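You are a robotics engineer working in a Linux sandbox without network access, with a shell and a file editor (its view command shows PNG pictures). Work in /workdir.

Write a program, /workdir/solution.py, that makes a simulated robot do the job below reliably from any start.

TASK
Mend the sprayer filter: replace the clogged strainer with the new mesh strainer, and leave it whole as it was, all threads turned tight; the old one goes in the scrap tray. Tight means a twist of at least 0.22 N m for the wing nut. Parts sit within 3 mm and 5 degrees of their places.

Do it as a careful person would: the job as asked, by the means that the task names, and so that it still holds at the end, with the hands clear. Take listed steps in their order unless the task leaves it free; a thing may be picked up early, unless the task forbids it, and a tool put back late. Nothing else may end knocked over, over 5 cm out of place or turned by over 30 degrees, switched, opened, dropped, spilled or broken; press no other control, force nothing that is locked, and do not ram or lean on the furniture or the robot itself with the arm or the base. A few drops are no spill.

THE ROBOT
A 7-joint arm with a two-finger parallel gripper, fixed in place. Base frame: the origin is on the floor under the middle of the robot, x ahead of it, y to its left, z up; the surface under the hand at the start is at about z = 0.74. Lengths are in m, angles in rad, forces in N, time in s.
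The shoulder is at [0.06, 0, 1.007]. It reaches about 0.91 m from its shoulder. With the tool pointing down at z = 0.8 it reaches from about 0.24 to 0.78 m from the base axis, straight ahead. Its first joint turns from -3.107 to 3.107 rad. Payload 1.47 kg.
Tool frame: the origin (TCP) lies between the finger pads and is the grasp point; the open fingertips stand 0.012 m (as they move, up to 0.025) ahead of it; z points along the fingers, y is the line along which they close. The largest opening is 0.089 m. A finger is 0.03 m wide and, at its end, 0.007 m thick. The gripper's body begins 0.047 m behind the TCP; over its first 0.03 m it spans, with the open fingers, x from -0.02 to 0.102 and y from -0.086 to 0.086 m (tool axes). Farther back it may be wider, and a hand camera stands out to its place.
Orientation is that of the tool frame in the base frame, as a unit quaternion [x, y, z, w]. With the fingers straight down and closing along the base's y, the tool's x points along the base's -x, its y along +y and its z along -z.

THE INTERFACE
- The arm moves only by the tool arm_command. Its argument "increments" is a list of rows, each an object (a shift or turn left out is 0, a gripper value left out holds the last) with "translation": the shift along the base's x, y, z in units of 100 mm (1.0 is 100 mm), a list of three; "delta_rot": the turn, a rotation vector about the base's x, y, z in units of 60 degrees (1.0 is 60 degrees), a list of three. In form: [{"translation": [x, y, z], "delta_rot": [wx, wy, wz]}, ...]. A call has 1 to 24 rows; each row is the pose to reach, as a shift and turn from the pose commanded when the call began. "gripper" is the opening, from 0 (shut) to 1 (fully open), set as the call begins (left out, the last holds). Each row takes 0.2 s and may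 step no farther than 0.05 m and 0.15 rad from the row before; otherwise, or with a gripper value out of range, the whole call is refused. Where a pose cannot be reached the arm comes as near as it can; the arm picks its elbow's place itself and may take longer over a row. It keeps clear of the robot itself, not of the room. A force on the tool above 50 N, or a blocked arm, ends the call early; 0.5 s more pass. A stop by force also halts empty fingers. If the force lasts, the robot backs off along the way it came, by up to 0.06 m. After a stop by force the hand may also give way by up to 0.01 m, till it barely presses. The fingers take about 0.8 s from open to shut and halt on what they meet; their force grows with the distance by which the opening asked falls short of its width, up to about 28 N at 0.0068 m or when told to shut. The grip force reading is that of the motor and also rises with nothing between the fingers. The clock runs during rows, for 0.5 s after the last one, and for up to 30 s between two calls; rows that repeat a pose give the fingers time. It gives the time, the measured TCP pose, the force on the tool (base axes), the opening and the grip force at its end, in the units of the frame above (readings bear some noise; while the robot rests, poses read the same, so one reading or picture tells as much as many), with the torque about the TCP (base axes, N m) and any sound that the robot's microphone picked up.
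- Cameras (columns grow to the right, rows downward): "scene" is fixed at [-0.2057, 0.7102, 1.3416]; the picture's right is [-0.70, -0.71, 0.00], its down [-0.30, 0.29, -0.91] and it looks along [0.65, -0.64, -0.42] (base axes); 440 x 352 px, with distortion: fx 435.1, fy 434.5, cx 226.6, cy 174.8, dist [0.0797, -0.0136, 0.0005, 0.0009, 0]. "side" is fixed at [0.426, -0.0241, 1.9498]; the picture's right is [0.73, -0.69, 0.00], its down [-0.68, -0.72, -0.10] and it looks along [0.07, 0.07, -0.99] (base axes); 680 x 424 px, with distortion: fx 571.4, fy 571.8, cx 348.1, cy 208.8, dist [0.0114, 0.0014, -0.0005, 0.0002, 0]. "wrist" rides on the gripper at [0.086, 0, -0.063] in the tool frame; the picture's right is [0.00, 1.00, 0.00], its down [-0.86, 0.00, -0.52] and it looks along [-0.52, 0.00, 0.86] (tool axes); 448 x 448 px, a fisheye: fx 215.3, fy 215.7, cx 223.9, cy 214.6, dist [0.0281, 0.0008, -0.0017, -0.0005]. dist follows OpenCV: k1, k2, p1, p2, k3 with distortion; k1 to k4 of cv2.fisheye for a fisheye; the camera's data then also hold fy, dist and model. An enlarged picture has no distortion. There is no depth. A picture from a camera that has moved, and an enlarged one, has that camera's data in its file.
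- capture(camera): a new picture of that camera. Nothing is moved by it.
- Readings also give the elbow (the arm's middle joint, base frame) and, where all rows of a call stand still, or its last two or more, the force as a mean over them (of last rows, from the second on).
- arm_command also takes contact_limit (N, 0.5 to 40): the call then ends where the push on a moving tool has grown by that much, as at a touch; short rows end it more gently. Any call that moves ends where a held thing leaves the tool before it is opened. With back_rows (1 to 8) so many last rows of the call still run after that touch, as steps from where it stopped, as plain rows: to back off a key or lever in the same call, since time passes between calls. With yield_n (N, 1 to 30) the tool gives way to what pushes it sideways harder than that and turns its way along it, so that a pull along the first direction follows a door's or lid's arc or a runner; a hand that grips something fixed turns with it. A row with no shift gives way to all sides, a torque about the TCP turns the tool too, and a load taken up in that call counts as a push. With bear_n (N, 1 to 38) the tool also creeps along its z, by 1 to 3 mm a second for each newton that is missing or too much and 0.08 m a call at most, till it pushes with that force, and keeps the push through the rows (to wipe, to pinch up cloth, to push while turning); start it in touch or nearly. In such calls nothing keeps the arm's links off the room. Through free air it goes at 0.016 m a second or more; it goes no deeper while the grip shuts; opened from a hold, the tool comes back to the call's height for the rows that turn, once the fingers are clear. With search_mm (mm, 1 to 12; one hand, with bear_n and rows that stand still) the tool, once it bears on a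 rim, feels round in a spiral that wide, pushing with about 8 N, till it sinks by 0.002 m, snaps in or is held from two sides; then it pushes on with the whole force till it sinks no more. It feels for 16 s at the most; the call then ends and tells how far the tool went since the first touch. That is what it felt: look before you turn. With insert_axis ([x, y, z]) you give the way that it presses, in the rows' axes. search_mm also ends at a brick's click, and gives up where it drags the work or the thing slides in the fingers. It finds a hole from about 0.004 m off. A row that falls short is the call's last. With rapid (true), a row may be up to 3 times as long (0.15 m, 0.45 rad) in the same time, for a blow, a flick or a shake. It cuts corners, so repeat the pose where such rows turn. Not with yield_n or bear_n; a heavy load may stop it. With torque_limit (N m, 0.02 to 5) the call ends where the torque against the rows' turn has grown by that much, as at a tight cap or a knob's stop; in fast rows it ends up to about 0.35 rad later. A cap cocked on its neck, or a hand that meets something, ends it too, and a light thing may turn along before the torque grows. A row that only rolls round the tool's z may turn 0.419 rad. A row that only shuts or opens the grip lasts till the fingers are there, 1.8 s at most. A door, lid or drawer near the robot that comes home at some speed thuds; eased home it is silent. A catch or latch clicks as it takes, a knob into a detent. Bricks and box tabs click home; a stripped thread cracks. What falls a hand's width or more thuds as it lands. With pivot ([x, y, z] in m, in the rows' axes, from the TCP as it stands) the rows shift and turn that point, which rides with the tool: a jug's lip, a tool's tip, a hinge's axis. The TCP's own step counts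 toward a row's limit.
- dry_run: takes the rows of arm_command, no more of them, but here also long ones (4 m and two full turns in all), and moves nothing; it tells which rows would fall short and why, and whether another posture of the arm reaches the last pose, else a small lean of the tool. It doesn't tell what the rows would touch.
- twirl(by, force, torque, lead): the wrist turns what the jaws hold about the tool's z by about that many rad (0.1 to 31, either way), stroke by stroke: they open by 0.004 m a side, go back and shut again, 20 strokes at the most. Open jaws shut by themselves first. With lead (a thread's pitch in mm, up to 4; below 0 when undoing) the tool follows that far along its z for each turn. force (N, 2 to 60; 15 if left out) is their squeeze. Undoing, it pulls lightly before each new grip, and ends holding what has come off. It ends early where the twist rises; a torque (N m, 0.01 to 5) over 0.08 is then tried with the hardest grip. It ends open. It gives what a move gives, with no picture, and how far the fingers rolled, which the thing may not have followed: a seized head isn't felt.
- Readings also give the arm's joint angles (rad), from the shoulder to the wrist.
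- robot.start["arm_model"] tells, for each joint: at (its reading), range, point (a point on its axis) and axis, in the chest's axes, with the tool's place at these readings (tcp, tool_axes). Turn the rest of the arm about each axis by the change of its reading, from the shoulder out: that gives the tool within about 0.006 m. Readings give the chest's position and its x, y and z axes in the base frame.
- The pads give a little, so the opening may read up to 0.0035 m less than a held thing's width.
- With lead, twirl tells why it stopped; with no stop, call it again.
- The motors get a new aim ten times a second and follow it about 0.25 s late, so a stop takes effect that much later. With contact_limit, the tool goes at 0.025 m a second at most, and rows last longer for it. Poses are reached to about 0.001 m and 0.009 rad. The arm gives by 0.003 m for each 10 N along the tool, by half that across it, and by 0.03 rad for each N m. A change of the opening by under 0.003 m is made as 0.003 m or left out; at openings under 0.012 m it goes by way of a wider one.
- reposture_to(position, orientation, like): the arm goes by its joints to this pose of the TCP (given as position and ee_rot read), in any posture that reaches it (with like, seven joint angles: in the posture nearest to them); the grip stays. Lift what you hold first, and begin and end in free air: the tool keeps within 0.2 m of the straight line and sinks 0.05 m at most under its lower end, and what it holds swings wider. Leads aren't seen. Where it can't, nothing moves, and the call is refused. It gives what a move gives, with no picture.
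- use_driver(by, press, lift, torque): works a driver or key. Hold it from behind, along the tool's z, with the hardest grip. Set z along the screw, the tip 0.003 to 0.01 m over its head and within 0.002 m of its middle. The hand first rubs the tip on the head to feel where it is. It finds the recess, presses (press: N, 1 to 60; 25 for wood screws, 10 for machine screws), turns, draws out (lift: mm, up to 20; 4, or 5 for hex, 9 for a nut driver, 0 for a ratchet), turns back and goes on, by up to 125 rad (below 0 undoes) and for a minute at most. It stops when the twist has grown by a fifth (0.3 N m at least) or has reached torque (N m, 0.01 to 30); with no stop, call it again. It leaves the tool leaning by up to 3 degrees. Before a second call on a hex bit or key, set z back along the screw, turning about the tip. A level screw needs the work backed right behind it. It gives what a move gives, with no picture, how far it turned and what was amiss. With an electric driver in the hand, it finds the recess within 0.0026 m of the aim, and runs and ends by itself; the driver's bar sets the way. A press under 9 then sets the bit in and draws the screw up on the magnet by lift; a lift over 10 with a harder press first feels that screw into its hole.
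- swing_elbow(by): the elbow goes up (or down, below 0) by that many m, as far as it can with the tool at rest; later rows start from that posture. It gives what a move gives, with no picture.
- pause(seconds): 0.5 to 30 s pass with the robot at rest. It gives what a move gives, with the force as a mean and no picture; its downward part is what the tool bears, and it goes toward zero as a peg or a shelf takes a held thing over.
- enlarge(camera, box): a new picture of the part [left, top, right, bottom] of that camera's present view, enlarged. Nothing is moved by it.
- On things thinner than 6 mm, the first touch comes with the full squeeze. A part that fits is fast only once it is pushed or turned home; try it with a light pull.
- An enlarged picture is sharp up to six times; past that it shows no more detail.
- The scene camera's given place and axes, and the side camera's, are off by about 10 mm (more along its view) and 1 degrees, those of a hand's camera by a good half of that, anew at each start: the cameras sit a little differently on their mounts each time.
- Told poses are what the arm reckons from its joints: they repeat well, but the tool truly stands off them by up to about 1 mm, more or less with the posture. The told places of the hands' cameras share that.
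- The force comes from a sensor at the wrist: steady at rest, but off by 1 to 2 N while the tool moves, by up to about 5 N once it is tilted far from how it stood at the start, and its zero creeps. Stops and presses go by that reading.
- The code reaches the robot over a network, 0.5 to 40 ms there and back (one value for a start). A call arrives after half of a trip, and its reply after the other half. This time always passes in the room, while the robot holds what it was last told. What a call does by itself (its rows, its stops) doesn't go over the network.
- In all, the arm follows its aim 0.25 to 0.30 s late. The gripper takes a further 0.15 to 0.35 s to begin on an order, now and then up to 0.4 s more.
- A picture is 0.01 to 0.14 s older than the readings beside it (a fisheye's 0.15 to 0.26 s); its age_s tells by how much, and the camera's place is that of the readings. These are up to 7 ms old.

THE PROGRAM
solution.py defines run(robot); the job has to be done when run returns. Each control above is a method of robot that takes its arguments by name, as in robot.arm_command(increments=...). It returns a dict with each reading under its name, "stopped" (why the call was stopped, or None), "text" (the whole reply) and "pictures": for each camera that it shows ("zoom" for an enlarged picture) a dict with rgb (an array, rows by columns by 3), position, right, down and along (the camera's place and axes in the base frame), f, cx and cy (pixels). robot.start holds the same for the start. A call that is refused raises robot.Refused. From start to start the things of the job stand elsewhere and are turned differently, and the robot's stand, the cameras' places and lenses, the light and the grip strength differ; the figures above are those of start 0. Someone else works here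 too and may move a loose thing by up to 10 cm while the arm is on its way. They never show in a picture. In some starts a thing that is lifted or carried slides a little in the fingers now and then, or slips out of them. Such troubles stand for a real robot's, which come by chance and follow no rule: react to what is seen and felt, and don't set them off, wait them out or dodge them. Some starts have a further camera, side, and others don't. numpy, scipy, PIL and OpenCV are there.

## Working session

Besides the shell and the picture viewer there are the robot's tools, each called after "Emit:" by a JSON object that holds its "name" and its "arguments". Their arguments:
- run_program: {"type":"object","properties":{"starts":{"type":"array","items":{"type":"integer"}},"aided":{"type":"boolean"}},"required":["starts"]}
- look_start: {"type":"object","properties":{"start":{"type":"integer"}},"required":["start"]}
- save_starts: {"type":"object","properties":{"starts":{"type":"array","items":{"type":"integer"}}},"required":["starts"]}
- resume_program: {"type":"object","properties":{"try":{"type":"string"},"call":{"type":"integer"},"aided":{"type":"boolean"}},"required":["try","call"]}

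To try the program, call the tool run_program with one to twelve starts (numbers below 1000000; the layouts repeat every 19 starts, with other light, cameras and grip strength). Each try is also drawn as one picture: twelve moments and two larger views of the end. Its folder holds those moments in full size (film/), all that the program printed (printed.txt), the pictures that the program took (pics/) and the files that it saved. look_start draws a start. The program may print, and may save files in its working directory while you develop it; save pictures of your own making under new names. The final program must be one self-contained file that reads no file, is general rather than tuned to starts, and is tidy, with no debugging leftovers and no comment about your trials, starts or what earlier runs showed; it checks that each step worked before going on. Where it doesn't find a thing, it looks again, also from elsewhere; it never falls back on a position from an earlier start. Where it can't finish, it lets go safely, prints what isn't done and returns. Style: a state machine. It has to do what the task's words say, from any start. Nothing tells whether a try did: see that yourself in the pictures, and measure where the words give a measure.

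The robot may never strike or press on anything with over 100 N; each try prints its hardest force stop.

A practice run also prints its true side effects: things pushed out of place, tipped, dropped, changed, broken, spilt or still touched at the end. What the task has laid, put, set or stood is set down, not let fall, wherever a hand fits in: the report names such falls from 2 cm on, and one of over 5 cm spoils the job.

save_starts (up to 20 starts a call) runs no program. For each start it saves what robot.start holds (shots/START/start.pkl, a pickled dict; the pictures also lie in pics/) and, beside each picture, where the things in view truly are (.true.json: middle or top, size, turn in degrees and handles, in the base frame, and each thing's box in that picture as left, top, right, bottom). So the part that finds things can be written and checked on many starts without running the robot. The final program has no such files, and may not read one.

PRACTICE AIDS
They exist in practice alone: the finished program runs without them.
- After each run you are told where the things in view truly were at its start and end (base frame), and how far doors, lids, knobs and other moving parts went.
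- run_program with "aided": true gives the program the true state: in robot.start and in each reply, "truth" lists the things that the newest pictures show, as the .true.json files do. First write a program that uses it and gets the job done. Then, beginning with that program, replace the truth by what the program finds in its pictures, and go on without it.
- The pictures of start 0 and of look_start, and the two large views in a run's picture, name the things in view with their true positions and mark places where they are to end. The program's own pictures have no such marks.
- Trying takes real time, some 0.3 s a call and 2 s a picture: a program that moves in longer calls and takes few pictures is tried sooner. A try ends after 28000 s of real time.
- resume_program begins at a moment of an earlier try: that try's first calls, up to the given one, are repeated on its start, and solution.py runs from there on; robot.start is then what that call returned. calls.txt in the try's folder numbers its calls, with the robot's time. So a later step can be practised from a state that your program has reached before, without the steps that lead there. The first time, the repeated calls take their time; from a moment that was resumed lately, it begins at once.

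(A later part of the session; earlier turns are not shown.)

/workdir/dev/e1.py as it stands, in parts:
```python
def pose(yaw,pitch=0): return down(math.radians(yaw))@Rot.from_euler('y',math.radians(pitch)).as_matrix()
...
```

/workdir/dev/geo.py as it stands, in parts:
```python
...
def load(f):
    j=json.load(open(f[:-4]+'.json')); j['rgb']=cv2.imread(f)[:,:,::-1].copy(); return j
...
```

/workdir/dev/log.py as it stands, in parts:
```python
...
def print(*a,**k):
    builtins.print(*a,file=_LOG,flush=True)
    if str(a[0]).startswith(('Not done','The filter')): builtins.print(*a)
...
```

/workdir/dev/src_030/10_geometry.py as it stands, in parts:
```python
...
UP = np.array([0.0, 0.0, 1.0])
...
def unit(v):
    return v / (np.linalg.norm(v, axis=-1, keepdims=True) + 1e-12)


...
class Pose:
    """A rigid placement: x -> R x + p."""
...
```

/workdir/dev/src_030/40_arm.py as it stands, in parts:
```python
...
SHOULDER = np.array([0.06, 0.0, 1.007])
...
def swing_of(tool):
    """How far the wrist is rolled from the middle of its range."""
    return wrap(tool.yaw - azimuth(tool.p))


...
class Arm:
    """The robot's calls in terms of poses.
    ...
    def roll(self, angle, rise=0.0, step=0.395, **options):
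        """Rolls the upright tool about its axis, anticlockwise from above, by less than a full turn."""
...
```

```bash
cd /workdir && cat dev/log.py dev/el.py dev/ev.sh dev/tw.sh dev/build.sh dev/x1.py dev/drop.py; python3 dev/el.py runs/033_start118 | head -60
```

```text
import time
np.set_printoptions(precision=1,suppress=True,linewidth=200)
def _P(P):
    return "(%.1f %.1f %.1f y%.1f t%.1f)"%(*(P.p*1000),math.degrees(P.yaw),math.degrees(P.tilt if P.tilt<2.6 else math.pi-P.tilt))
def _swivel(o):
    P=Pose(o['position'],Rotation.from_quat(o['ee_rot']).as_matrix())
    w=unit(P.p-0.247*P.R[:,2]-SHOULDER); e=np.array(o['elbow'])-SHOULDER
    side=unit(np.cross(UP,w)); return math.atan2(e@side,e@np.cross(w,side))
class _Spy:
    def __init__(s,r): s.r=r; s.start=r.start; s.Refused=r.Refused; s.n=0; s.truth=None
    def __getattr__(s,name):
        def f(**kw):
            o=getattr(s.r,name)(**kw); s.n+=1
            if o.get('truth'): s.truth=o['truth']
            if name in('capture','enlarge'): print('   #%d %s'%(s.n,name)); return o
            if 'position' in o:
                P=Pose(o['position'],Rotation.from_quat(o['ee_rot']).as_matrix())
                ex={k:(round(v,3) if isinstance(v,float) else v) for k,v in kw.items() if k not in('increments','position','orientation','like')}
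                odd=[k for k in o if k.startswith('out of') or 'sound' in k or 'hear' in k]
                print('   #%d t%.0f %s%s %s'%(s.n,o['t'],name[:5],len(kw.get('increments',[])) or '',_P(P)),'F',np.array(o.get('mean force',o['force'])),'Tz',o['torque'][2],'q',np.array(o['joint angles']),'E%.0f'%math.degrees(_swivel(o)),'w%.1f'%(o['grip_width']*1000),ex or '',(o['stopped'] or '')[:150],[(k,o[k]) for k in odd] or '')
            return o
        return f
_fit=fit_shape
def fit_shape(shape,pose,views,freedom,*a,**k):
    f=_fit(shape,pose,views,freedom,*a,**k)
    if shape is CLOSED_FILTER and len(views)>1: print('  FILTER',_P(f.pose),'sup %.2f'%f.support,'mount',f.mount.p*1000,np.degrees(Rotation.from_matrix(f.mount.R).as_rotvec()))
    return f
_SPY=[None]
def _truth(name):
    key={'wing nut':'nut','clamp bar':'bar','stopper':'stopper','housing':'housing','scrap tray':'tray'}.get(name,name)
    return [(np.array(t.get('centre',t.get('top')))*1000,t.get('yaw'),t.get('tilt')) for t in (_SPY[0].truth or []) if key in t['name']]
def _F(k,f): return f and '%s mid %s q %.2f sup %.2f'%(_P(f.pose),f.pose(k.middle)*1000,f.quality,f.support)
_examine=examine
def examine(kind,*a,**k):
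    t=time.time(); f=_examine(kind,*a,**k); print('  EXAMINE',kind.name,_F(kind,f),'TRUE',_truth(kind.name),'%.0fs'%(time.time()-t)); return f
_in_hand=in_hand
def in_hand(kind,hold,view):
    f=_in_hand(kind,hold,view)
    print('  HOLD',kind.name,'d',(f.pose(hold.inverse()(PADS))-PADS)*1000,'rot',np.degrees(Rotation.from_matrix(f.pose.R@hold.R.T).as_rotvec()),'q %.2f'%f.quality); return f
def _wrap(cls,name,show):
    old=getattr(cls,name)
    def new(self,*a,**k): return show(self,lambda:old(self,*a,**k),*a,**k)
    setattr(cls,name,new)
def _state(n):
    def show(self,go):
        if n!='CHOOSE': print('STATE',n,self.part.kind.name if self.part else '','#%d'%self.arm.robot.n)
        return go()
    return show
for _s in State:
    if _s is not State.DONE: _wrap(Job,_s.name.lower(),_state(_s.name))
_refine=refine; _last=[]
def refine(*a,**k):
    _last.append(_refine(*a,**k)); return _last[-1]
def _sight(self,go,part):
    b=part.pose; _last.clear()
    try: go()
    finally: print('  SIGHT',part.kind.name,'seated' if part.seated else 'loose',_P(part.pose),'d(tool)',(_last[0].pose.p-b.p)@self.arm.pose.R*1000,'q %.2f %.2f'%(_last[0].quality,_last[1].quality),'LOST'*bool(part.lost))
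_wrap(Job,'sight',_sight)
def _locate(self,go,thing,*a):
    t=time.time(); f=go(); print('  LOCATE',thing.kind.name,'lost'*bool(thing.lost),_F(thing.kind,f),'TRUE',_truth(thing.kind.name),'%.0fs'%(time.time()-t)); return f
_wrap(Scene,'locate',_locate)
_rf=_refine
def _mirage(self,go,thing,fit):
    r=go()
    if r or fit.quality>0.5: print('  mirage' ,r,thing.kind.name,fit.pose(thing.kind.middle)*1000,'%.2f %.2f'%(fit.quality,_last[-1].quality if _last else -1))
    return r
_wrap(Scene,'mirage',_mirage)
def _after(self,go,state,trouble):
    print('  TROUBLE',state.name,type(trouble).__name__,trouble,self.part and self.part.kind.name,'#%d'%self.arm.robot.n); return go()
_wrap(Job,'after',_after)
def _grasp(self,go,part,*a,**k):
    t=go()
    if t is None: print('  NO GRASP',part.kind.name)
    elif not t.square: print('  GRASP',part.kind.name,'ROUGH'*(t.grip is None),_P(t.tool),'span %.0f off %.0f room %.0f'%(t.span*1000,t.off_middle*1000,1000*self.room(self.bench.relief(self.shapes(without=part)),t)))
    return t
_wrap(Scene,'grasp',_grasp)
def _hold(self,go):
    r=go()
    if r: print('  SHIFTED',self.part.kind.name,'#%d'%self.arm.robot.n)
    return r
_wrap(Job,'check_hold',_hold)
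def _touch(self,go,point,*a,**k):
    r=go(); print('  TOUCH %.1f'%(r*1000)); return r
_wrap(Job,'touch',_touch)
def _map(self,go):
    r=go(); b=self.scene.bench; H=b.relief(self.scene.shapes())[0]
    im=cv2.applyColorMap(np.clip((H-0.74)/0.3*255,0,255).astype(np.uint8),cv2.COLORMAP_JET); im[H==0]=130
    cv2.imwrite('map.png',cv2.resize(im[::-1,::-1],None,fx=2,fy=2,interpolation=cv2.INTER_NEAREST)); return r
_wrap(Job,'map',_map)
import builtins,traceback
_LOG=open('log.txt','w')
def print(*a,**k):
    builtins.print(*a,file=_LOG,flush=True)
    if str(a[0]).startswith(('Not done','The filter')): builtins.print(*a)
def run(robot):
    _SPY[0]=_Spy(robot); Job(_SPY[0]).run()
import sys,re
for d in sys.argv[1:]:
    out=[]; cur=None
    for x in open(f'/workdir/runs/{d}/log.txt'):
        if x.startswith('STATE'): cur=[x.split()[1][:4]+x.split()[-1],[]]; out.append(cur)
        m=re.search(r' E(-?\d+) ',x)
        if m and cur: cur[1].append(int(m.group(1)))
    print(d,' '.join('%s:%d..%d'%(n,min(v),max(v)) for n,v in out if v))
#!/bin/bash
# events of runs
for d in "$@"; do echo "== $d"; grep -h "TROUBLE\|ROUGH\|SHIFTED\|LOCATE\|EXAMINE\|LOST\|DROP\|Not done\|The filter\|Error" /workdir/runs/$d/log.txt | sed 's/array//g; s/  */ /g; s/\[ /[/g' | cut -c1-${W:-170}; grep -A8 Traceback /workdir/runs/$d/printed.txt | tail -4; done
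#!/bin/bash
# the last twists of the tightening
for d in "$@"; do echo -n "$d: "; awk '/STATE TIGHTEN/{f=1} f&&/Tz/{for(i=1;i<=NF;i++) if($i=="Tz"){v=$(i+1)}; if(v>0.2){l=v} else if(l){printf "%s ",l; l=0}} END{print ""}' /workdir/runs/$d/log.txt; done
#!/bin/bash
cd /workdir
python3 - "$@" <<'PY'
import sys,glob
files=sys.argv[1:] or sorted(glob.glob('src/*.py'))
parts=[open(f).read().strip('\n') for f in files]
open('solution.py','w').write(parts[0]+'\n\n'+'\n\n\n'.join(parts[1:])+'\n')
PY
python3 -c "import ast;ast.parse(open('/workdir/solution.py').read())" && wc -l solution.py
def run(robot):
    np.set_printoptions(precision=3,suppress=True,linewidth=200)
    last={}
    note=Arm.note
    def spy(self,reply):
        last.update(reply); note(self,reply)
    Arm.note=spy
    arm=Arm(robot)
    def say(t): print(t,arm.pose.p,'swing %.2f'%swing_of(arm.pose),np.array(last['joint angles']),'elbow',np.array(last['elbow']),arm.stopped)
    say('start'); here=arm.pose
    for by in (0.1,0.3,0.3):
        r=robot.swing_elbow(by=by); arm.note(r); say('swung %.1f t%.1f'%(by,r['t'])); print(r['text'][:300].replace('\n',' | '))
    arm.shift(0.2*UP); say('up')
    for k in range(4):
        arm.roll(-2.0); say('rolled'); arm.roll(2.0)
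    arm.move(here); say('down')
    arm.shift(-0.03*UP,0.005,contact_limit=4); say('lower')
def run(robot):
    np.set_printoptions(precision=3,suppress=True,linewidth=200)
    for j in robot.start['arm_model']['joints'] if 'joints' in robot.start['arm_model'] else [robot.start['arm_model']]: print(j)
# practice only: lets parts fall on purpose
_rng=np.random.default_rng()
_JOB=[None]; _plan={'left':None,'n':collections.Counter()}
DROP_KINDS=None; DROP_CHANCE=0.25; DROP_MAX=1; DROP_TILT=0.0; DROP_RANGE=(0.01,0.2)
def _lift(self,go,*a):
    _JOB[0]=self; k=self.part
    _plan['left']=None
    if (DROP_KINDS is None or k.kind.name in DROP_KINDS) and _plan['n'][k]<DROP_MAX and _rng.random()<DROP_CHANCE and lean_of(self.arm.pose)<0.3:
        _plan['left']=_rng.uniform(*DROP_RANGE)
    return go()
_wrap(Job,'lift',_lift)
def _follow(self,go,poses,**options):
    if not self.load or _plan['left'] is None or 'contact_limit' in options or not poses: return go()
    last=self.aim
    for i,p in enumerate(poses):
        _plan['left']-=np.linalg.norm(p.p-last.p); last=p
        if _plan['left']<0: break
    else: return go()
    _plan['left']=None; job=_JOB[0]; _plan['n'][job.part]+=1
    self.follow(poses[:i+1],**options)
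    here=self.aim
    if DROP_TILT and not np.linalg.norm((here.p-job.scene.base.p)[:2])<0.09 and (here@job.hold).p[2]>0.78:
        self.move(here@Pose(R=about_y(_rng.uniform(0.5,1)*DROP_TILT)))
    print('  DROP',job.part.kind.name,_P(self.pose@job.hold),'#%d'%self.robot.n)
    self.grip(self.width+0.012); self.move(here.shifted(0.03*UP)); self.grip(0)
    raise Slipped
_wrap(Arm,'follow',_follow)Traceback (most recent call last):
  File "/workdir/dev/el.py", line 4, in <module>
    for x in open(f'/workdir/runs/{d}/log.txt'):
             ~~~~^^^^^^^^^^^^^^^^^^^^^^^^^^^^^^
FileNotFoundError: [Errno 2] No such file or directory: '/workdir/runs/runs/033_start118/log.txt'
```

```bash
cd /workdir && python3 dev/el.py 033_start118 033_start115 033_start117; sed -n 1,75p runs/033_start118/log.txt | cut -c1-200; python3 -c "
import pickle,glob
s=pickle.load(open(sorted(glob.glob('shots/*/start.pkl'))[0],'rb'))
import pprint; pprint.pprint(s['arm_model'])"
```

```text
033_start118 SURV#0:-23..47 CALI#19:14..67 UNSC#39:11..62 PARK#107:45..48 UNSC#115:21..69 PARK#190:91..116 SEEK#196:85..119 PARK#205:99..117 SEEK#209:90..117 SEEK#218:90..90 SEEK#220:89..90 SEEK#222:85..88 SEEK#224:80..88 SEEK#226:30..31 PARK#235:17..22 PICK#243:6..10 PARK#251:-43..-18 PICK#259:-60..-58 PARK#267:-58..-55 PICK#275:-64..-63 PARK#283:-68..-66 PICK#291:-63..-61 SCRA#299:23..28 PICK#310:-24..-5 PARK#321:25..35 PICK#330:41..52 PARK#341:6..9 PICK#349:8..10 FIT#360:-7..0 PICK#375:-13..-4 FIT#385:-5..-2 PICK#413:15..16 FIT#422:-5..-1 PICK#436:0..1 FIT#446:-3..-2 PICK#459:-2..1 FIT#469:-4..-4 RUN_#476:-4..-1 PICK#523:2..2 FIT#533:0..0 RUN_#540:0..1 TIGH#586:-2..1 INSP#660:-5..-5
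033_start115 SURV#0:-6..18 CALI#19:-6..21 UNSC#39:-7..16 PARK#109:-2..-1 UNSC#117:-11..9 PARK#190:-6..-3 PICK#198:-12..-12 PARK#206:1..3 PICK#215:-14..-10 PARK#224:-5..-1 PICK#232:-13..-13 PARK#240:-9..-4 PICK#248:-13..-13 SCRA#256:-13..-10 PICK#267:1..2 FIT#278:4..4 PICK#292:1..1 FIT#301:3..4 PICK#321:-4..-1 FIT#331:-9..-8 PICK#345:2..5 FIT#356:-9..-6 PICK#370:-5..-2 FIT#380:-9..-9 RUN_#387:-11..9 PICK#435:-2..-1 FIT#446:-5..-5 RUN_#453:-8..13 TIGH#499:-6..19 INSP#571:-2..-2
033_start117 SURV#0:-14..32 CALI#19:-6..40 UNSC#39:-49..-7 PARK#115:-46..-43 UNSC#123:-15..6 PARK#196:0..0 PICK#204:0..0 PARK#212:0..5 PICK#220:-1..0 PARK#228:1..2 PICK#236:-1..0 PARK#244:-5..-4 RECO#249:-5..-5 SEEK#250:-9..8 PICK#268:-1..0 SCRA#276:-9..-8 PICK#287:0..1 FIT#298:-1..0 PICK#312:-11..-10 FIT#322:0..0 PICK#342:-4..-2 FIT#351:0..1 PICK#365:0..0 FIT#375:0..0 RECO#376:0..0 SEEK#377:-9..19 PICK#395:0..0 FIT#405:0..0 PICK#418:5..6 SEEK#422:-4..15 PICK#441:7..8 FIT#451:0..0 RUN_#458:0..0 PICK#504:-3..1 FIT#515:0..0 RUN_#522:-1..0 TIGH#568:-1..0 INSP#640:-6..-6
STATE SURVEY  #0
   #1 t3 repos (192.2 377.7 1200.0 y70.6 t0.2) F [-0.3  0.1  0.3] Tz 0.0 q [ 1.2 -0.2 -0.   1.5  0.   1.8  0. ] E-0 w88.9   
   #2 t6 arm_c13 (405.9 100.8 1199.6 y171.1 t0.4) F [-0.4 -0.2 -0.1] Tz 0.0 q [ 1.2 -0.4 -0.7  1.7 -0.3  1.8 -2.4] E-23 w88.9   
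   #3 t8 pause (405.7 101.1 1199.5 y170.9 t0.3) F [-0.2 -0.1  0.3] Tz 0.0 q [ 1.2 -0.4 -0.7  1.7 -0.3  1.8 -2.4] E-23 w88.9 {'seconds': 0.5}  
   #4 capture
   #5 t10 arm_c9 (344.9 348.6 1200.1 y176.9 t0.3) F [ 0.3  0.  -0.1] Tz 0.0 q [ 1.4  0.  -0.5  1.4  0.   1.8 -2.2] E0 w88.9   
   #6 t11 pause (344.9 347.9 1199.7 y176.8 t0.2) F [ 0.1 -0.1  0.1] Tz 0.0 q [ 1.4  0.  -0.5  1.4  0.   1.8 -2.2] E0 w88.9 {'seconds': 0.5}  
   #7 capture
   #8 t14 arm_c11 (490.6 389.1 1120.1 y93.4 t0.1) F [0.1 0.5 0.1] Tz 0.01 q [ 1.1  0.5 -0.7  1.   0.3  1.7 -1.1] E22 w88.9   
   #9 t15 pause (490.4 388.6 1119.7 y93.5 t0.1) F [-0.3  0.2  0.4] Tz 0.0 q [ 1.1  0.5 -0.7  1.   0.3  1.7 -1.1] E21 w88.9 {'seconds': 0.5}  
   #10 capture
   #11 t18 arm_c10 (539.8 140.2 1200.3 y16.1 t0.0) F [-0.2  0.2  0.1] Tz 0.0 q [ 1.   0.4 -1.1  1.1  0.3  1.9 -0.2] E24 w88.9   
   #12 t19 pause (540.0 140.3 1200.3 y16.2 t0.0) F [-0.1  0.2  0.1] Tz 0.0 q [ 1.   0.4 -1.1  1.1  0.3  1.9 -0.2] E24 w88.9 {'seconds': 0.5}  
   #13 capture
   #14 t21 arm_c10 (632.6 -95.1 1119.9 y-61.2 t0.1) F [-0.3 -0.2  0.4] Tz 0.01 q [ 0.4  0.7 -1.2  1.   0.6  1.8  0.6] E42 w88.9   
   #15 t22 pause (632.2 -96.2 1120.2 y-61.1 t0.1) F [-0.1 -0.   0.4] Tz 0.0 q [ 0.4  0.7 -1.2  1.   0.6  1.8  0.6] E41 w88.9 {'seconds': 0.5}  
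   #16 capture
   #17 t25 arm_c11 (487.8 -139.6 1200.3 y-143.9 t0.2) F [0.  0.  0.3] Tz 0.0 q [ 0.9  0.6 -1.9  1.3  0.6  1.9  1.8] E47 w88.9   
   #18 t26 pause (487.8 -139.8 1200.2 y-143.8 t0.2) F [0.1 0.3 0.2] Tz -0.01 q [ 0.9  0.6 -1.9  1.3  0.6  1.9  1.8] E46 w88.9 {'seconds': 0.5}  
   #19 capture
  FILTER (469.7 119.7 740.3 y90.0 t0.0) sup 0.79 mount [-2.4  0.7  0.9] [-0.5  0.5  0.1]
STATE CALIBRATE  #19
   #20 t29 arm_c9 (469.4 119.8 1070.1 y-130.3 t0.3) F [-0.2 -0.2  0.4] Tz 0.0 q [ 1.7  1.  -2.1  1.9  0.9  1.8  1.8] E67 w88.9   
   #21 t30 arm_c2 (469.4 79.9 1035.5 y-130.3 t0.2) F [-0.2  0.3  0.3] Tz 0.0 q [ 1.6  1.  -2.1  2.   0.9  1.7  1.7] E65 w88.9   
   #22 t31 pause (469.2 79.9 1035.5 y-130.3 t0.1) F [-0.2  0.1  0.6] Tz 0.01 q [ 1.6  1.  -2.1  2.   0.9  1.7  1.7] E65 w88.9 {'seconds': 0.5}  
   #23 enlarge
   #24 t36 arm_c21 (469.7 79.5 1035.5 y34.0 t0.0) F [-0.4  0.2  0.5] Tz 0.01 q [ 2.1  0.5 -2.1  2.   0.4  1.4 -0.7] E26 w88.9   
   #25 t36 arm_c1 (469.6 80.2 1035.5 y41.8 t0.1) F [-0.3 -0.3  0.6] Tz 0.0 q [ 2.2  0.4 -2.2  2.1  0.4  1.3 -0.8] E24 w88.9   
   #26 t38 pause (469.7 79.8 1035.5 y41.8 t0.2) F [-0.3 -0.2  0.5] Tz 0.01 q [ 2.2  0.4 -2.2  2.1  0.4  1.4 -0.8] E24 w88.9 {'seconds': 0.5}  
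   #27 enlarge
   #28 t40 arm_c11 (469.5 160.1 1035.5 y127.9 t0.3) F [-0.3  0.   0.5] Tz 0.0 q [ 2.5  0.2 -2.2  2.   0.2  1.3 -2. ] E14 w88.9   
   #29 t41 pause (469.3 159.9 1035.4 y127.7 t0.3) F [-0.3 -0.2  0.4] Tz 0.0 q [ 2.5  0.2 -2.2  2.   0.2  1.3 -2. ] E14 w88.9 {'seconds': 0.5}  
   #30 enlarge
   #31 t46 arm_c21 (469.9 159.8 1035.1 y-36.4 t0.1) F [-0.2  0.1  0.1] Tz 0.0 q [ 1.9  0.7 -1.9  1.9  0.6  1.5  0.5] E44 w88.9   
   #32 t47 arm_c1 (469.6 159.2 1035.2 y-44.2 t0.1) F [-0.2  0.4  0.1] Tz -0.01 q [ 1.9  0.7 -1.9  1.9  0.7  1.5  0.6] E46 w88.9   
   #33 t48 pause (469.6 159.5 1035.0 y-44.0 t0.1) F [-0.1  0.   0.1] Tz 0.0 q [ 1.9  0.7 -1.9  1.9  0.7  1.5  0.6] E46 w88.9 {'seconds': 0.5}  
   #34 enlarge
  FILTER (469.9 119.6 740.3 y-90.0 t0.0) sup 0.78 mount [-0.9  3.7  0.9] [-0.1  0.3  0.1]
   #35 t50 arm_c6 (470.0 119.2 1010.6 y-90.2 t0.2) F [0.1 0.  0.4] Tz 0.01 q [ 1.8  0.9 -2.   2.   0.8  1.6  1.2] E56 w88.9   
   #36 t52 arm_c1 (470.0 119.4 1010.6 y-90.2 t0.2) F [0.  0.  0.4] Tz 0.0 q [ 1.8  0.9 -2.   2.   0.8  1.6  1.2] E56 w0.0 {'gripper': 0.0}  
   #37 t56 arm_c15 (470.4 120.0 938.4 y-90.2 t0.0) F [-0.5 -0.2  0.3] Tz 0.01 q [ 1.8  0.9 -1.8  2.2  0.9  1.4  1.2] E57 w0.0 {'contact_limit': 4}  
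   #38 t57 arm_c9 (469.6 119.8 930.2 y-90.2 t0.1) F [-0.5 -0.1  1.6] Tz 0.0 q [ 1.8  0.9 -1.8  2.2  0.9  1.4  1.2] E57 w0.0 {'contact_limit': 3} stopped in row 6: the force on the tool changed by as m
  TOUCH -0.3
   #39 t58 arm_c2 (469.4 119.1 970.1 y-90.1 t0.2) F [-0.4 -0.5  0.1] Tz 0.01 q [ 1.8  0.9 -1.9  2.1  0.8  1.5  1.2] E56 w0.0   
  FILTER (469.9 119.6 740.0 y-90.0 t0.0) sup 0.78 mount [-0.9  3.6  1.1] [-0.1  0.3  0.1]
STATE MAP  #39
STATE UNSCREW wing nut #39
   #40 t62 arm_c6 (470.0 167.5 976.8 y-89.8 t0.2) F [-0.  -0.   0.1] Tz 0.0 q [ 1.8  0.9 -1.9  2.   0.9  1.5  1.3] E58 w50.4 {'gripper': 0.563}  
   #41 t63 pause (470.0 167.4 976.8 y-89.8 t0.2) F [ 0.1 -0.2 -0. ] Tz 0.0 q [ 1.8  0.9 -1.9  2.   0.9  1.5  1.3] E58 w50.4 {'seconds': 0.5}  
   #42 enlarge
  SIGHT wing nut seated (470.1 167.3 906.7 y-89.8 t0.1) d(tool) [-0.1 -0.2 -0.1] q 0.73 0.72 
   #43 t64 arm_c1 (470.0 167.4 976.8 y-89.8 t0.2) F [ 0.  -0.2  0. ] Tz 0.01 q [ 1.8  0.9 -1.9  2.   0.9  1.5  1.3] E58 w50.4   
   #44 t67 arm_c11 (469.9 167.7 933.8 y-89.8 t0.1) F [-0.1  0.2  0.2] Tz 0.0 q [ 1.8  1.  -1.8  2.1  0.9  1.4  1.3] E58 w50.4 {'contact_limit': 5}  
   #45 t69 arm_c1 (469.9 167.6 934.0 y-89.8 t0.2) F [ 0.2 -0.1  0.4] Tz 0.0 q [ 1.8  1.  -1.8  2.1  0.9  1.4  1.3] E58 w18.7 {'gripper': 0.0}  
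   #46 t71 arm_c9 (470.1 168.0 934.6 y112.6 t0.3) F [ 0.4 -0.5  0.5] Tz 0.04 q [ 2.2  0.2 -1.9  2.2  0.2  1.  -1.7] E11 w18.7   
   #47 t73 arm_c1 (470.0 168.0 934.5 y112.5 t0.3) F [ 0.1 -0.1  0.5] Tz 0.01 q [ 2.2  0.2 -1.9  2.2  0.2  1.  -1.7] E12 w49.9 {'gripper': 0.563}  
   #48 t77 arm_c21 (470.6 167.2 977.4 y-28.1 t0.1) F [-0.1 -0.3  0.8] Tz 0.0 q [ 1.9  0.8 -1.8  2.1  0.8  1.4  0.3] E49 w49.9 {'gripper': 0.563}  
   #49 t79 arm_c7 (470.3 167.4 978.2 y-67.3 t0.1) F [-0.3 -0.2  0.6] Tz 0.0 q [ 1.8  0.9 -1.9  2.   0.9  1.5  0.9] E58 w49.9 {'gripper': 0.563}  
   #50 t80 pause (470.2 167.5 978.2 y-67.2 t0.1) F [-0.3 -0.1  0.6] Tz -0.01 q [ 1.8  0.9 -1.9  2.   0.9  1.5  0.9] E58 w49.9 {'seconds': 0.5}  
   #51 enlarge
  SIGHT wing nut seated (470.4 166.9 907.6 y112.1 t0.5) d(tool) [ 0.4 -0.2 -0.1] q 0.72 0.73 
   #52 t81 arm_c1 (470.2 167.4 978.2 y-67.7 t0.1) F [-0.3  0.   0.6] Tz -0.01 q [ 1.8  0.9 -1.9  2.   0.9  1.5  0.9] E58 w49.9   
   #53 t84 arm_c11 (470.2 167.7 934.7 y-67.7 t0.1) F [ 0.  -0.1  0.5] Tz 0.0 q [ 1.8  1.  -1.8  2.1  0.9  1.4  0.9] E58 w49.9 {'contact_limit': 5}  
   #54 t86 arm_c1 (470.2 167.7 934.7 y-67.7 t0.1) F [-0.  -0.1  0.6] Tz 0.01 q [ 1.8  1.  -1.8  2.1  0.9  1.4  0.9] E58 w18.7 {'gripper': 0.0}  
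   #55 t88 arm_c8 (470.0 167.9 935.4 y112.4 t0.2) F [-0.9  0.   0.4] Tz -0.03 q [ 2.1  0.2 -1.8  2.2  0.3  1.  -1.8] E15 w18.7   
   #56 t90 arm_c1 (470.0 167.9 935.4 y112.4 t0.2) F [-0.1  0.1  0.2] Tz 0.0 q [ 2.1  0.2 -1.8  2.2  0.3  1.  -1.8] E15 w49.9 {'gripper': 0.563}  
   #57 t92 arm_c8 (470.1 167.8 936.2 y-67.6 t0.2) F [-0.4  0.3  0.5] Tz -0.01 q [ 1.8  1.  -1.8  2.1  0.9  1.4  0.9] E60 w49.9   
   #58 t93 arm_c1 (470.0 167.5 935.7 y-67.6 t0.0) F [-0.1 -0.5  0.7] Tz 0.01 q [ 1.8  1.  -1.8  2.1  0.9  1.4  0.9] E59 w18.7 {'gripper': 0.0}  
   #59 t95 arm_c8 (469.9 167.7 936.2 y112.6 t0.1) F [-0.9  1.1  1.5] Tz -0.03 q [ 2.1  0.2 -1.8  2.2  0.3  1.  -1.8] E15 w18.7   
   #60 t97 arm_c1 (469.9 167.7 936.1 y112.6 t0.0) F [-0.3 -0.2  0.4] Tz 0.0 q [ 2.1  0.2 -1.8  2.2  0.3  1.  -1.8] E15 w49.9 {'gripper': 0.563}  
   #61 t99 arm_c8 (470.1 167.7 936.8 y-67.6 t0.5) F [-0.1 -0.3  0.7] Tz 0.0 q [ 1.8  1.  -1.8  2.1  1.   1.4  0.9] E60 w49.9   
   #62 t101 arm_c1 (469.8 167.6 936.0 y-67.3 t0.2) F [-0.7 -0.4  0.5] Tz 0.0 q [ 1.8  1.  -1.8  2.1  0.9  1.4  0.9] E60 w18.7 {'gripper': 0.0}  
   #63 t103 arm_c8 (469.9 167.6 936.5 y112.6 t0.0) F [-0.3 -0.3  0.3] Tz 0.01 q [ 2.1  0.3 -1.8  2.2  0.3  1.  -1.8] E16 w18.7   
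   #64 t104 arm_c1 (469.8 167.6 936.5 y112.4 t0.2) F [-0.1 -0.1  0.5] Tz 0.0 q [ 2.1  0.3 -1.8  2.2  0.3  1.  -1.8] E16 w49.9 {'gripper': 0.563}  
   #65 t106 arm_c8 (470.3 167.6 937.0 y-67.4 t0.2) F [ 0.  -0.2  0.2] Tz 0.0 q [ 1.8  1.  -1.8  2.1  0.9  1.4  0.9] E60 w49.9   
{'at': [1.56224, -0.54524, -0.81542, 1.61111, -0.41015, 1.89717, -2.45463],
 'axis': [[0.0, 0.0, 1.0],
          [-1.0, 0.0085, 0.0],
          [-0.0044, -0.5187, 0.855],
          [-0.6803, 0.6282, 0.3776],
          [0.7325, 0.6004, 0.3209],
          [-0.6339, 0.7734, -0.0001],
          [0.0003, 0.0001, -1.0]],
 'point': [[0.06, 0.0, 0.0],
           [0.06, 0.0, 0.0],
           [0.0587, -0.152, 0.2505],
           [0.0972, -0.1215, 0.2692],
           [0.35, 0.0458, 0.4464],
           [0.35, 0.0458, 0.4464],
           [0.4088, 0.0939, 0.3494]],
 'range': [[-3.05433, 3.05433],
           [-2.02458, 2.05949],
           [-3.05433, 3.05433],
           [-0.05236, 3.15905],
           [-3.05433, 3.05433],
           [-1.65806, 3.10669],
           [-3.05433, 3.05433]],
 'slides': [False, False, False, False, False, False, False],
 'tcp': [0.4089, 0.094, 0.1996],
 'tool_axes': [[-1.0, 0.0004, -0.0003],
               [0.0004, 1.0, 0.0001],
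               [0.0003, 0.0001, -1.0]]}
```

```bash
cd /workdir && cat > dev/x1.py <<'EOF'
def _swivel(o):
    P=Pose(o['position'],Rotation.from_quat(o['ee_rot']).as_matrix())
    w=unit(P.p-0.247*P.R[:,2]-SHOULDER); e=np.array(o['elbow'])-SHOULDER
    side=unit(np.cross(UP,w)); return math.atan2(e@side,e@np.cross(w,side))
def run(robot):
    np.set_printoptions(precision=3,suppress=True,linewidth=200)
    last={}
    note=Arm.note
    def spy(self,reply):
        last.update(reply); note(self,reply)
    Arm.note=spy
    arm=Arm(robot)
    def say(t): print(t,arm.pose.p,'swing %.2f'%swing_of(arm.pose),np.array(last['joint angles']),'elbow',np.array(last['elbow']),'E%.0f'%math.degrees(_swivel(last)),arm.stopped)
    say('start'); here=arm.pose
    for by in (0.05,0.3,0.3):
        r=robot.swing_elbow(by=by); arm.note(r); say('swung %.2f t%.1f'%(by,r['t'])); print(r['text'][:200].replace('\n',' | '))
    for k in range(2):
        arm.roll(-2.0); say('rolled'); arm.roll(2.0); say('back')
EOF
dev/build.sh src/*.py dev/x1.py; grep -n "STATE" runs/033_start118/log.txt | head; sed -n '/#186 /,/#200 /p' runs/033_start118/log.txt | cut -c1-220
```

```text
2023 solution.py
1:STATE SURVEY  #0
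22:STATE CALIBRATE  #19
46:STATE MAP  #39
47:STATE UNSCREW wing nut #39
119:STATE PARK wing nut #107
129:STATE UNSCREW wing nut #115
208:STATE PARK wing nut #190
217:STATE SEEK wing nut #196
227:STATE PARK wing nut #205
233:STATE SEEK wing nut #209
   #186 t300 arm_c8 (470.0 71.8 943.1 y100.0 t0.1) F [-0.5 -1.8  0.5] Tz -0.01 q [ 2.   0.5 -1.9  2.2  0.5  1.1 -2. ] E27 w18.7   
   #187 t301 arm_c1 (469.6 71.9 946.9 y100.0 t0.1) F [ 1.4 -2.3 -0.7] Tz -0.01 q [ 2.   0.5 -1.9  2.2  0.5  1.1 -2. ] E28 w18.7   
   #188 t302 arm_c3 (469.3 72.2 973.6 y100.0 t0.2) F [-0.6  0.1  0.2] Tz -0.01 q [ 2.   0.5 -2.   2.2  0.5  1.2 -2. ] E29 w18.7   
   #189 t304 pause (469.1 72.2 973.5 y100.0 t0.2) F [-0.6 -0.  -0.2] Tz -0.01 q [ 2.   0.5 -2.   2.2  0.5  1.2 -2. ] E29 w18.7 {'seconds': 0.5}  
   #190 enlarge
  HOLD wing nut d [1.4 0.1 0.6] rot [0.1 2.9 4. ] q 0.76
STATE PARK wing nut #190
   #191 t308 arm_c12 (331.8 143.5 908.7 y59.8 t0.1) F [-0.4 -0.7  0. ] Tz 0.0 q [ 2.1  1.6 -2.1  2.5  1.2  1.9 -1.6] E91 w18.7   
   #192 t312 arm_c3 (331.6 143.6 812.5 y59.8 t0.0) F [-0.2 -0.3  0.2] Tz 0.0 q [ 2.1  2.  -1.8  2.7  1.6  2.1 -1.6] E113 w18.7 {'contact_limit': 8}  
   #193 t313 pause (331.6 143.6 812.6 y59.8 t0.0) F [-0.2 -0.3  0.2] Tz -0.01 q [ 2.1  2.  -1.8  2.7  1.6  2.1 -1.6] E113 w18.7 {'seconds': 0.5}  
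   #194 enlarge
  HOLD wing nut d [1.5 0.1 0.5] rot [-0.1  2.8 -0.1] q 0.77
   #195 t315 arm_c8 (332.2 144.2 802.2 y59.8 t0.0) F [-0.6 -0.6  0.4] Tz -0.01 q [ 2.1  2.1 -1.8  2.7  1.6  2.1 -1.5] E116 w18.7 {'contact_limit': 4}  [('out of reach, approached as far as the arm can', "row 3 (row 3: th
   #196 t316 arm_c5 (332.1 143.8 842.0 y59.8 t0.0) F [-0.4 -0.4 -0.1] Tz 0.0 q [ 2.1  1.9 -1.9  2.6  1.4  2.  -1.6] E104 w18.7   
  TROUBLE PARK Surprise  wing nut #196
STATE SEEK wing nut #196
   #197 t321 arm_c21 (331.4 143.5 1050.0 y145.3 t0.2) F [ 0.1 -0.5 -0.2] Tz 0.0 q [ 2.   1.4 -2.4  2.2  0.9  2.  -3.1] E85 w18.7   
   #198 t322 pause (331.4 143.6 1050.0 y145.2 t0.2) F [ 0.  -0.5 -0.2] Tz 0.0 q [ 2.   1.4 -2.4  2.2  0.9  2.  -3.1] E85 w18.7 {'seconds': 0.5}  
   #199 capture
   #200 t327 arm_c19 (331.3 143.5 1049.6 y25.0 t0.2) F [-0.6 -0.3 -0. ] Tz -0.01 q [ 1.6  1.7 -2.5  2.2  1.   2.4 -1.2] E113 w18.7   
```

Emit:
{"name": "resume_program", "arguments": {"try": "033_start118", "call": 39}}

```text
start 118: the program ran to its end; ended at 69 s after 8 calls; force stops 0; side effects: none; picture: runs/034_start118/film.png
truly, at the start (base frame, m): mesh strainer middle [0.443, -0.03, 0.754], turned 2.0 degrees; filter housing middle [0.47, 0.12, 0.84], turned -90.0 degrees; clamp bar middle [0.47, 0.12, 0.9], turned -90.0 degrees; wing nut middle [0.47, 0.168, 0.919], turned -90.0 degrees; wing nut middle [0.47, 0.072, 0.919], turned -90.0 degrees; scrap tray top [0.508, 0.409, 0.744], turned -73.0 degrees
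truly, at the end (base frame, m): mesh strainer middle [0.443, -0.03, 0.754], turned 2.0 degrees; filter housing middle [0.47, 0.12, 0.84], turned -90.0 degrees; clamp bar middle [0.47, 0.12, 0.9], turned -90.0 degrees; wing nut middle [0.47, 0.168, 0.919], turned -90.0 degrees; wing nut middle [0.47, 0.072, 0.919], turned -90.0 degrees; scrap tray top [0.508, 0.409, 0.744], turned -73.0 degrees; peg block middle [0.46, -0.15, 0.758], turned -82.0 degrees; scrap tray middle [0.508, 0.409, 0.76], turned -73.0 degrees; leaflet middle [0.717, -0.191, 0.873], turned -75.0 degrees
start [0.469 0.119 0.97 ] swing -1.86 [ 1.805  0.911 -1.902  2.119  0.85   1.471  1.182] elbow [0.057 0.227 1.2  ] E56 None
swung 0.05 t59.4 [0.47  0.119 0.97 ] swing -1.86 [ 1.937  0.646 -1.892  2.147  0.639  1.293  1.344] elbow [0.048 0.17  1.251] E39 None
t: 59.4 | position: [0.4697, 0.1195, 0.9698] | ee_rot: [-0.706, 0.708, 0.001, 0.001] | force: [-0.1, 0.0, 0.2] | torque: [-0.01, -0.02, 0.0] | grip_width: 0.0 | grip_force: 21.1 | joint angles: [1.937, 0.646, -1.89
swung 0.30 t60.6 [0.47  0.119 0.971] swing -1.86 [ 2.325  0.284 -2.124  2.178  0.267  1.131  1.639] elbow [0.055 0.071 1.296] E15 out of reach, approached as far as the arm can
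t: 60.6 | position: [0.4697, 0.1193, 0.9705] | ee_rot: [-0.706, 0.708, 0.001, 0.001] | force: [0.0, -0.3, 0.5] | torque: [0.03, -0.01, 0.0] | grip_width: 0.0 | grip_force: 20.7 | joint angles: [2.325, 0.284, -2.124
swung 0.30 t61.8 [0.469 0.119 0.97 ] swing -1.86 [ 2.602  0.201 -2.367  2.183  0.159  1.108  1.728] elbow [0.06  0.043 1.302] E9 out of reach, approached as far as the arm can
t: 61.8 | position: [0.4695, 0.1195, 0.9703] | ee_rot: [-0.707, 0.708, 0.001, -0.001] | force: [-0.2, -0.1, 0.3] | torque: [0.02, -0.03, 0.0] | grip_width: 0.0 | grip_force: 21.1 | joint angles: [2.602, 0.201, -2.3
rolled [0.47  0.119 0.969] swing 2.43 [ 1.693  1.157 -1.955  2.098  1.025  1.663  3.06 ] elbow [0.077 0.264 1.143] E72 None
back [0.47 0.12 0.97] swing -1.85 [ 1.871  0.759 -1.885  2.131  0.735  1.37   1.264] elbow [0.051 0.196 1.231] E47 None
rolled [0.47  0.119 0.971] swing 2.43 [ 1.689  1.161 -1.958  2.091  1.021  1.67   3.063] elbow [0.078 0.265 1.142] E72 None
back [0.469 0.12  0.97 ] swing -1.85 [ 1.874  0.77  -1.89   2.135  0.74   1.368  1.262] elbow [0.05  0.198 1.229] E47 None
```

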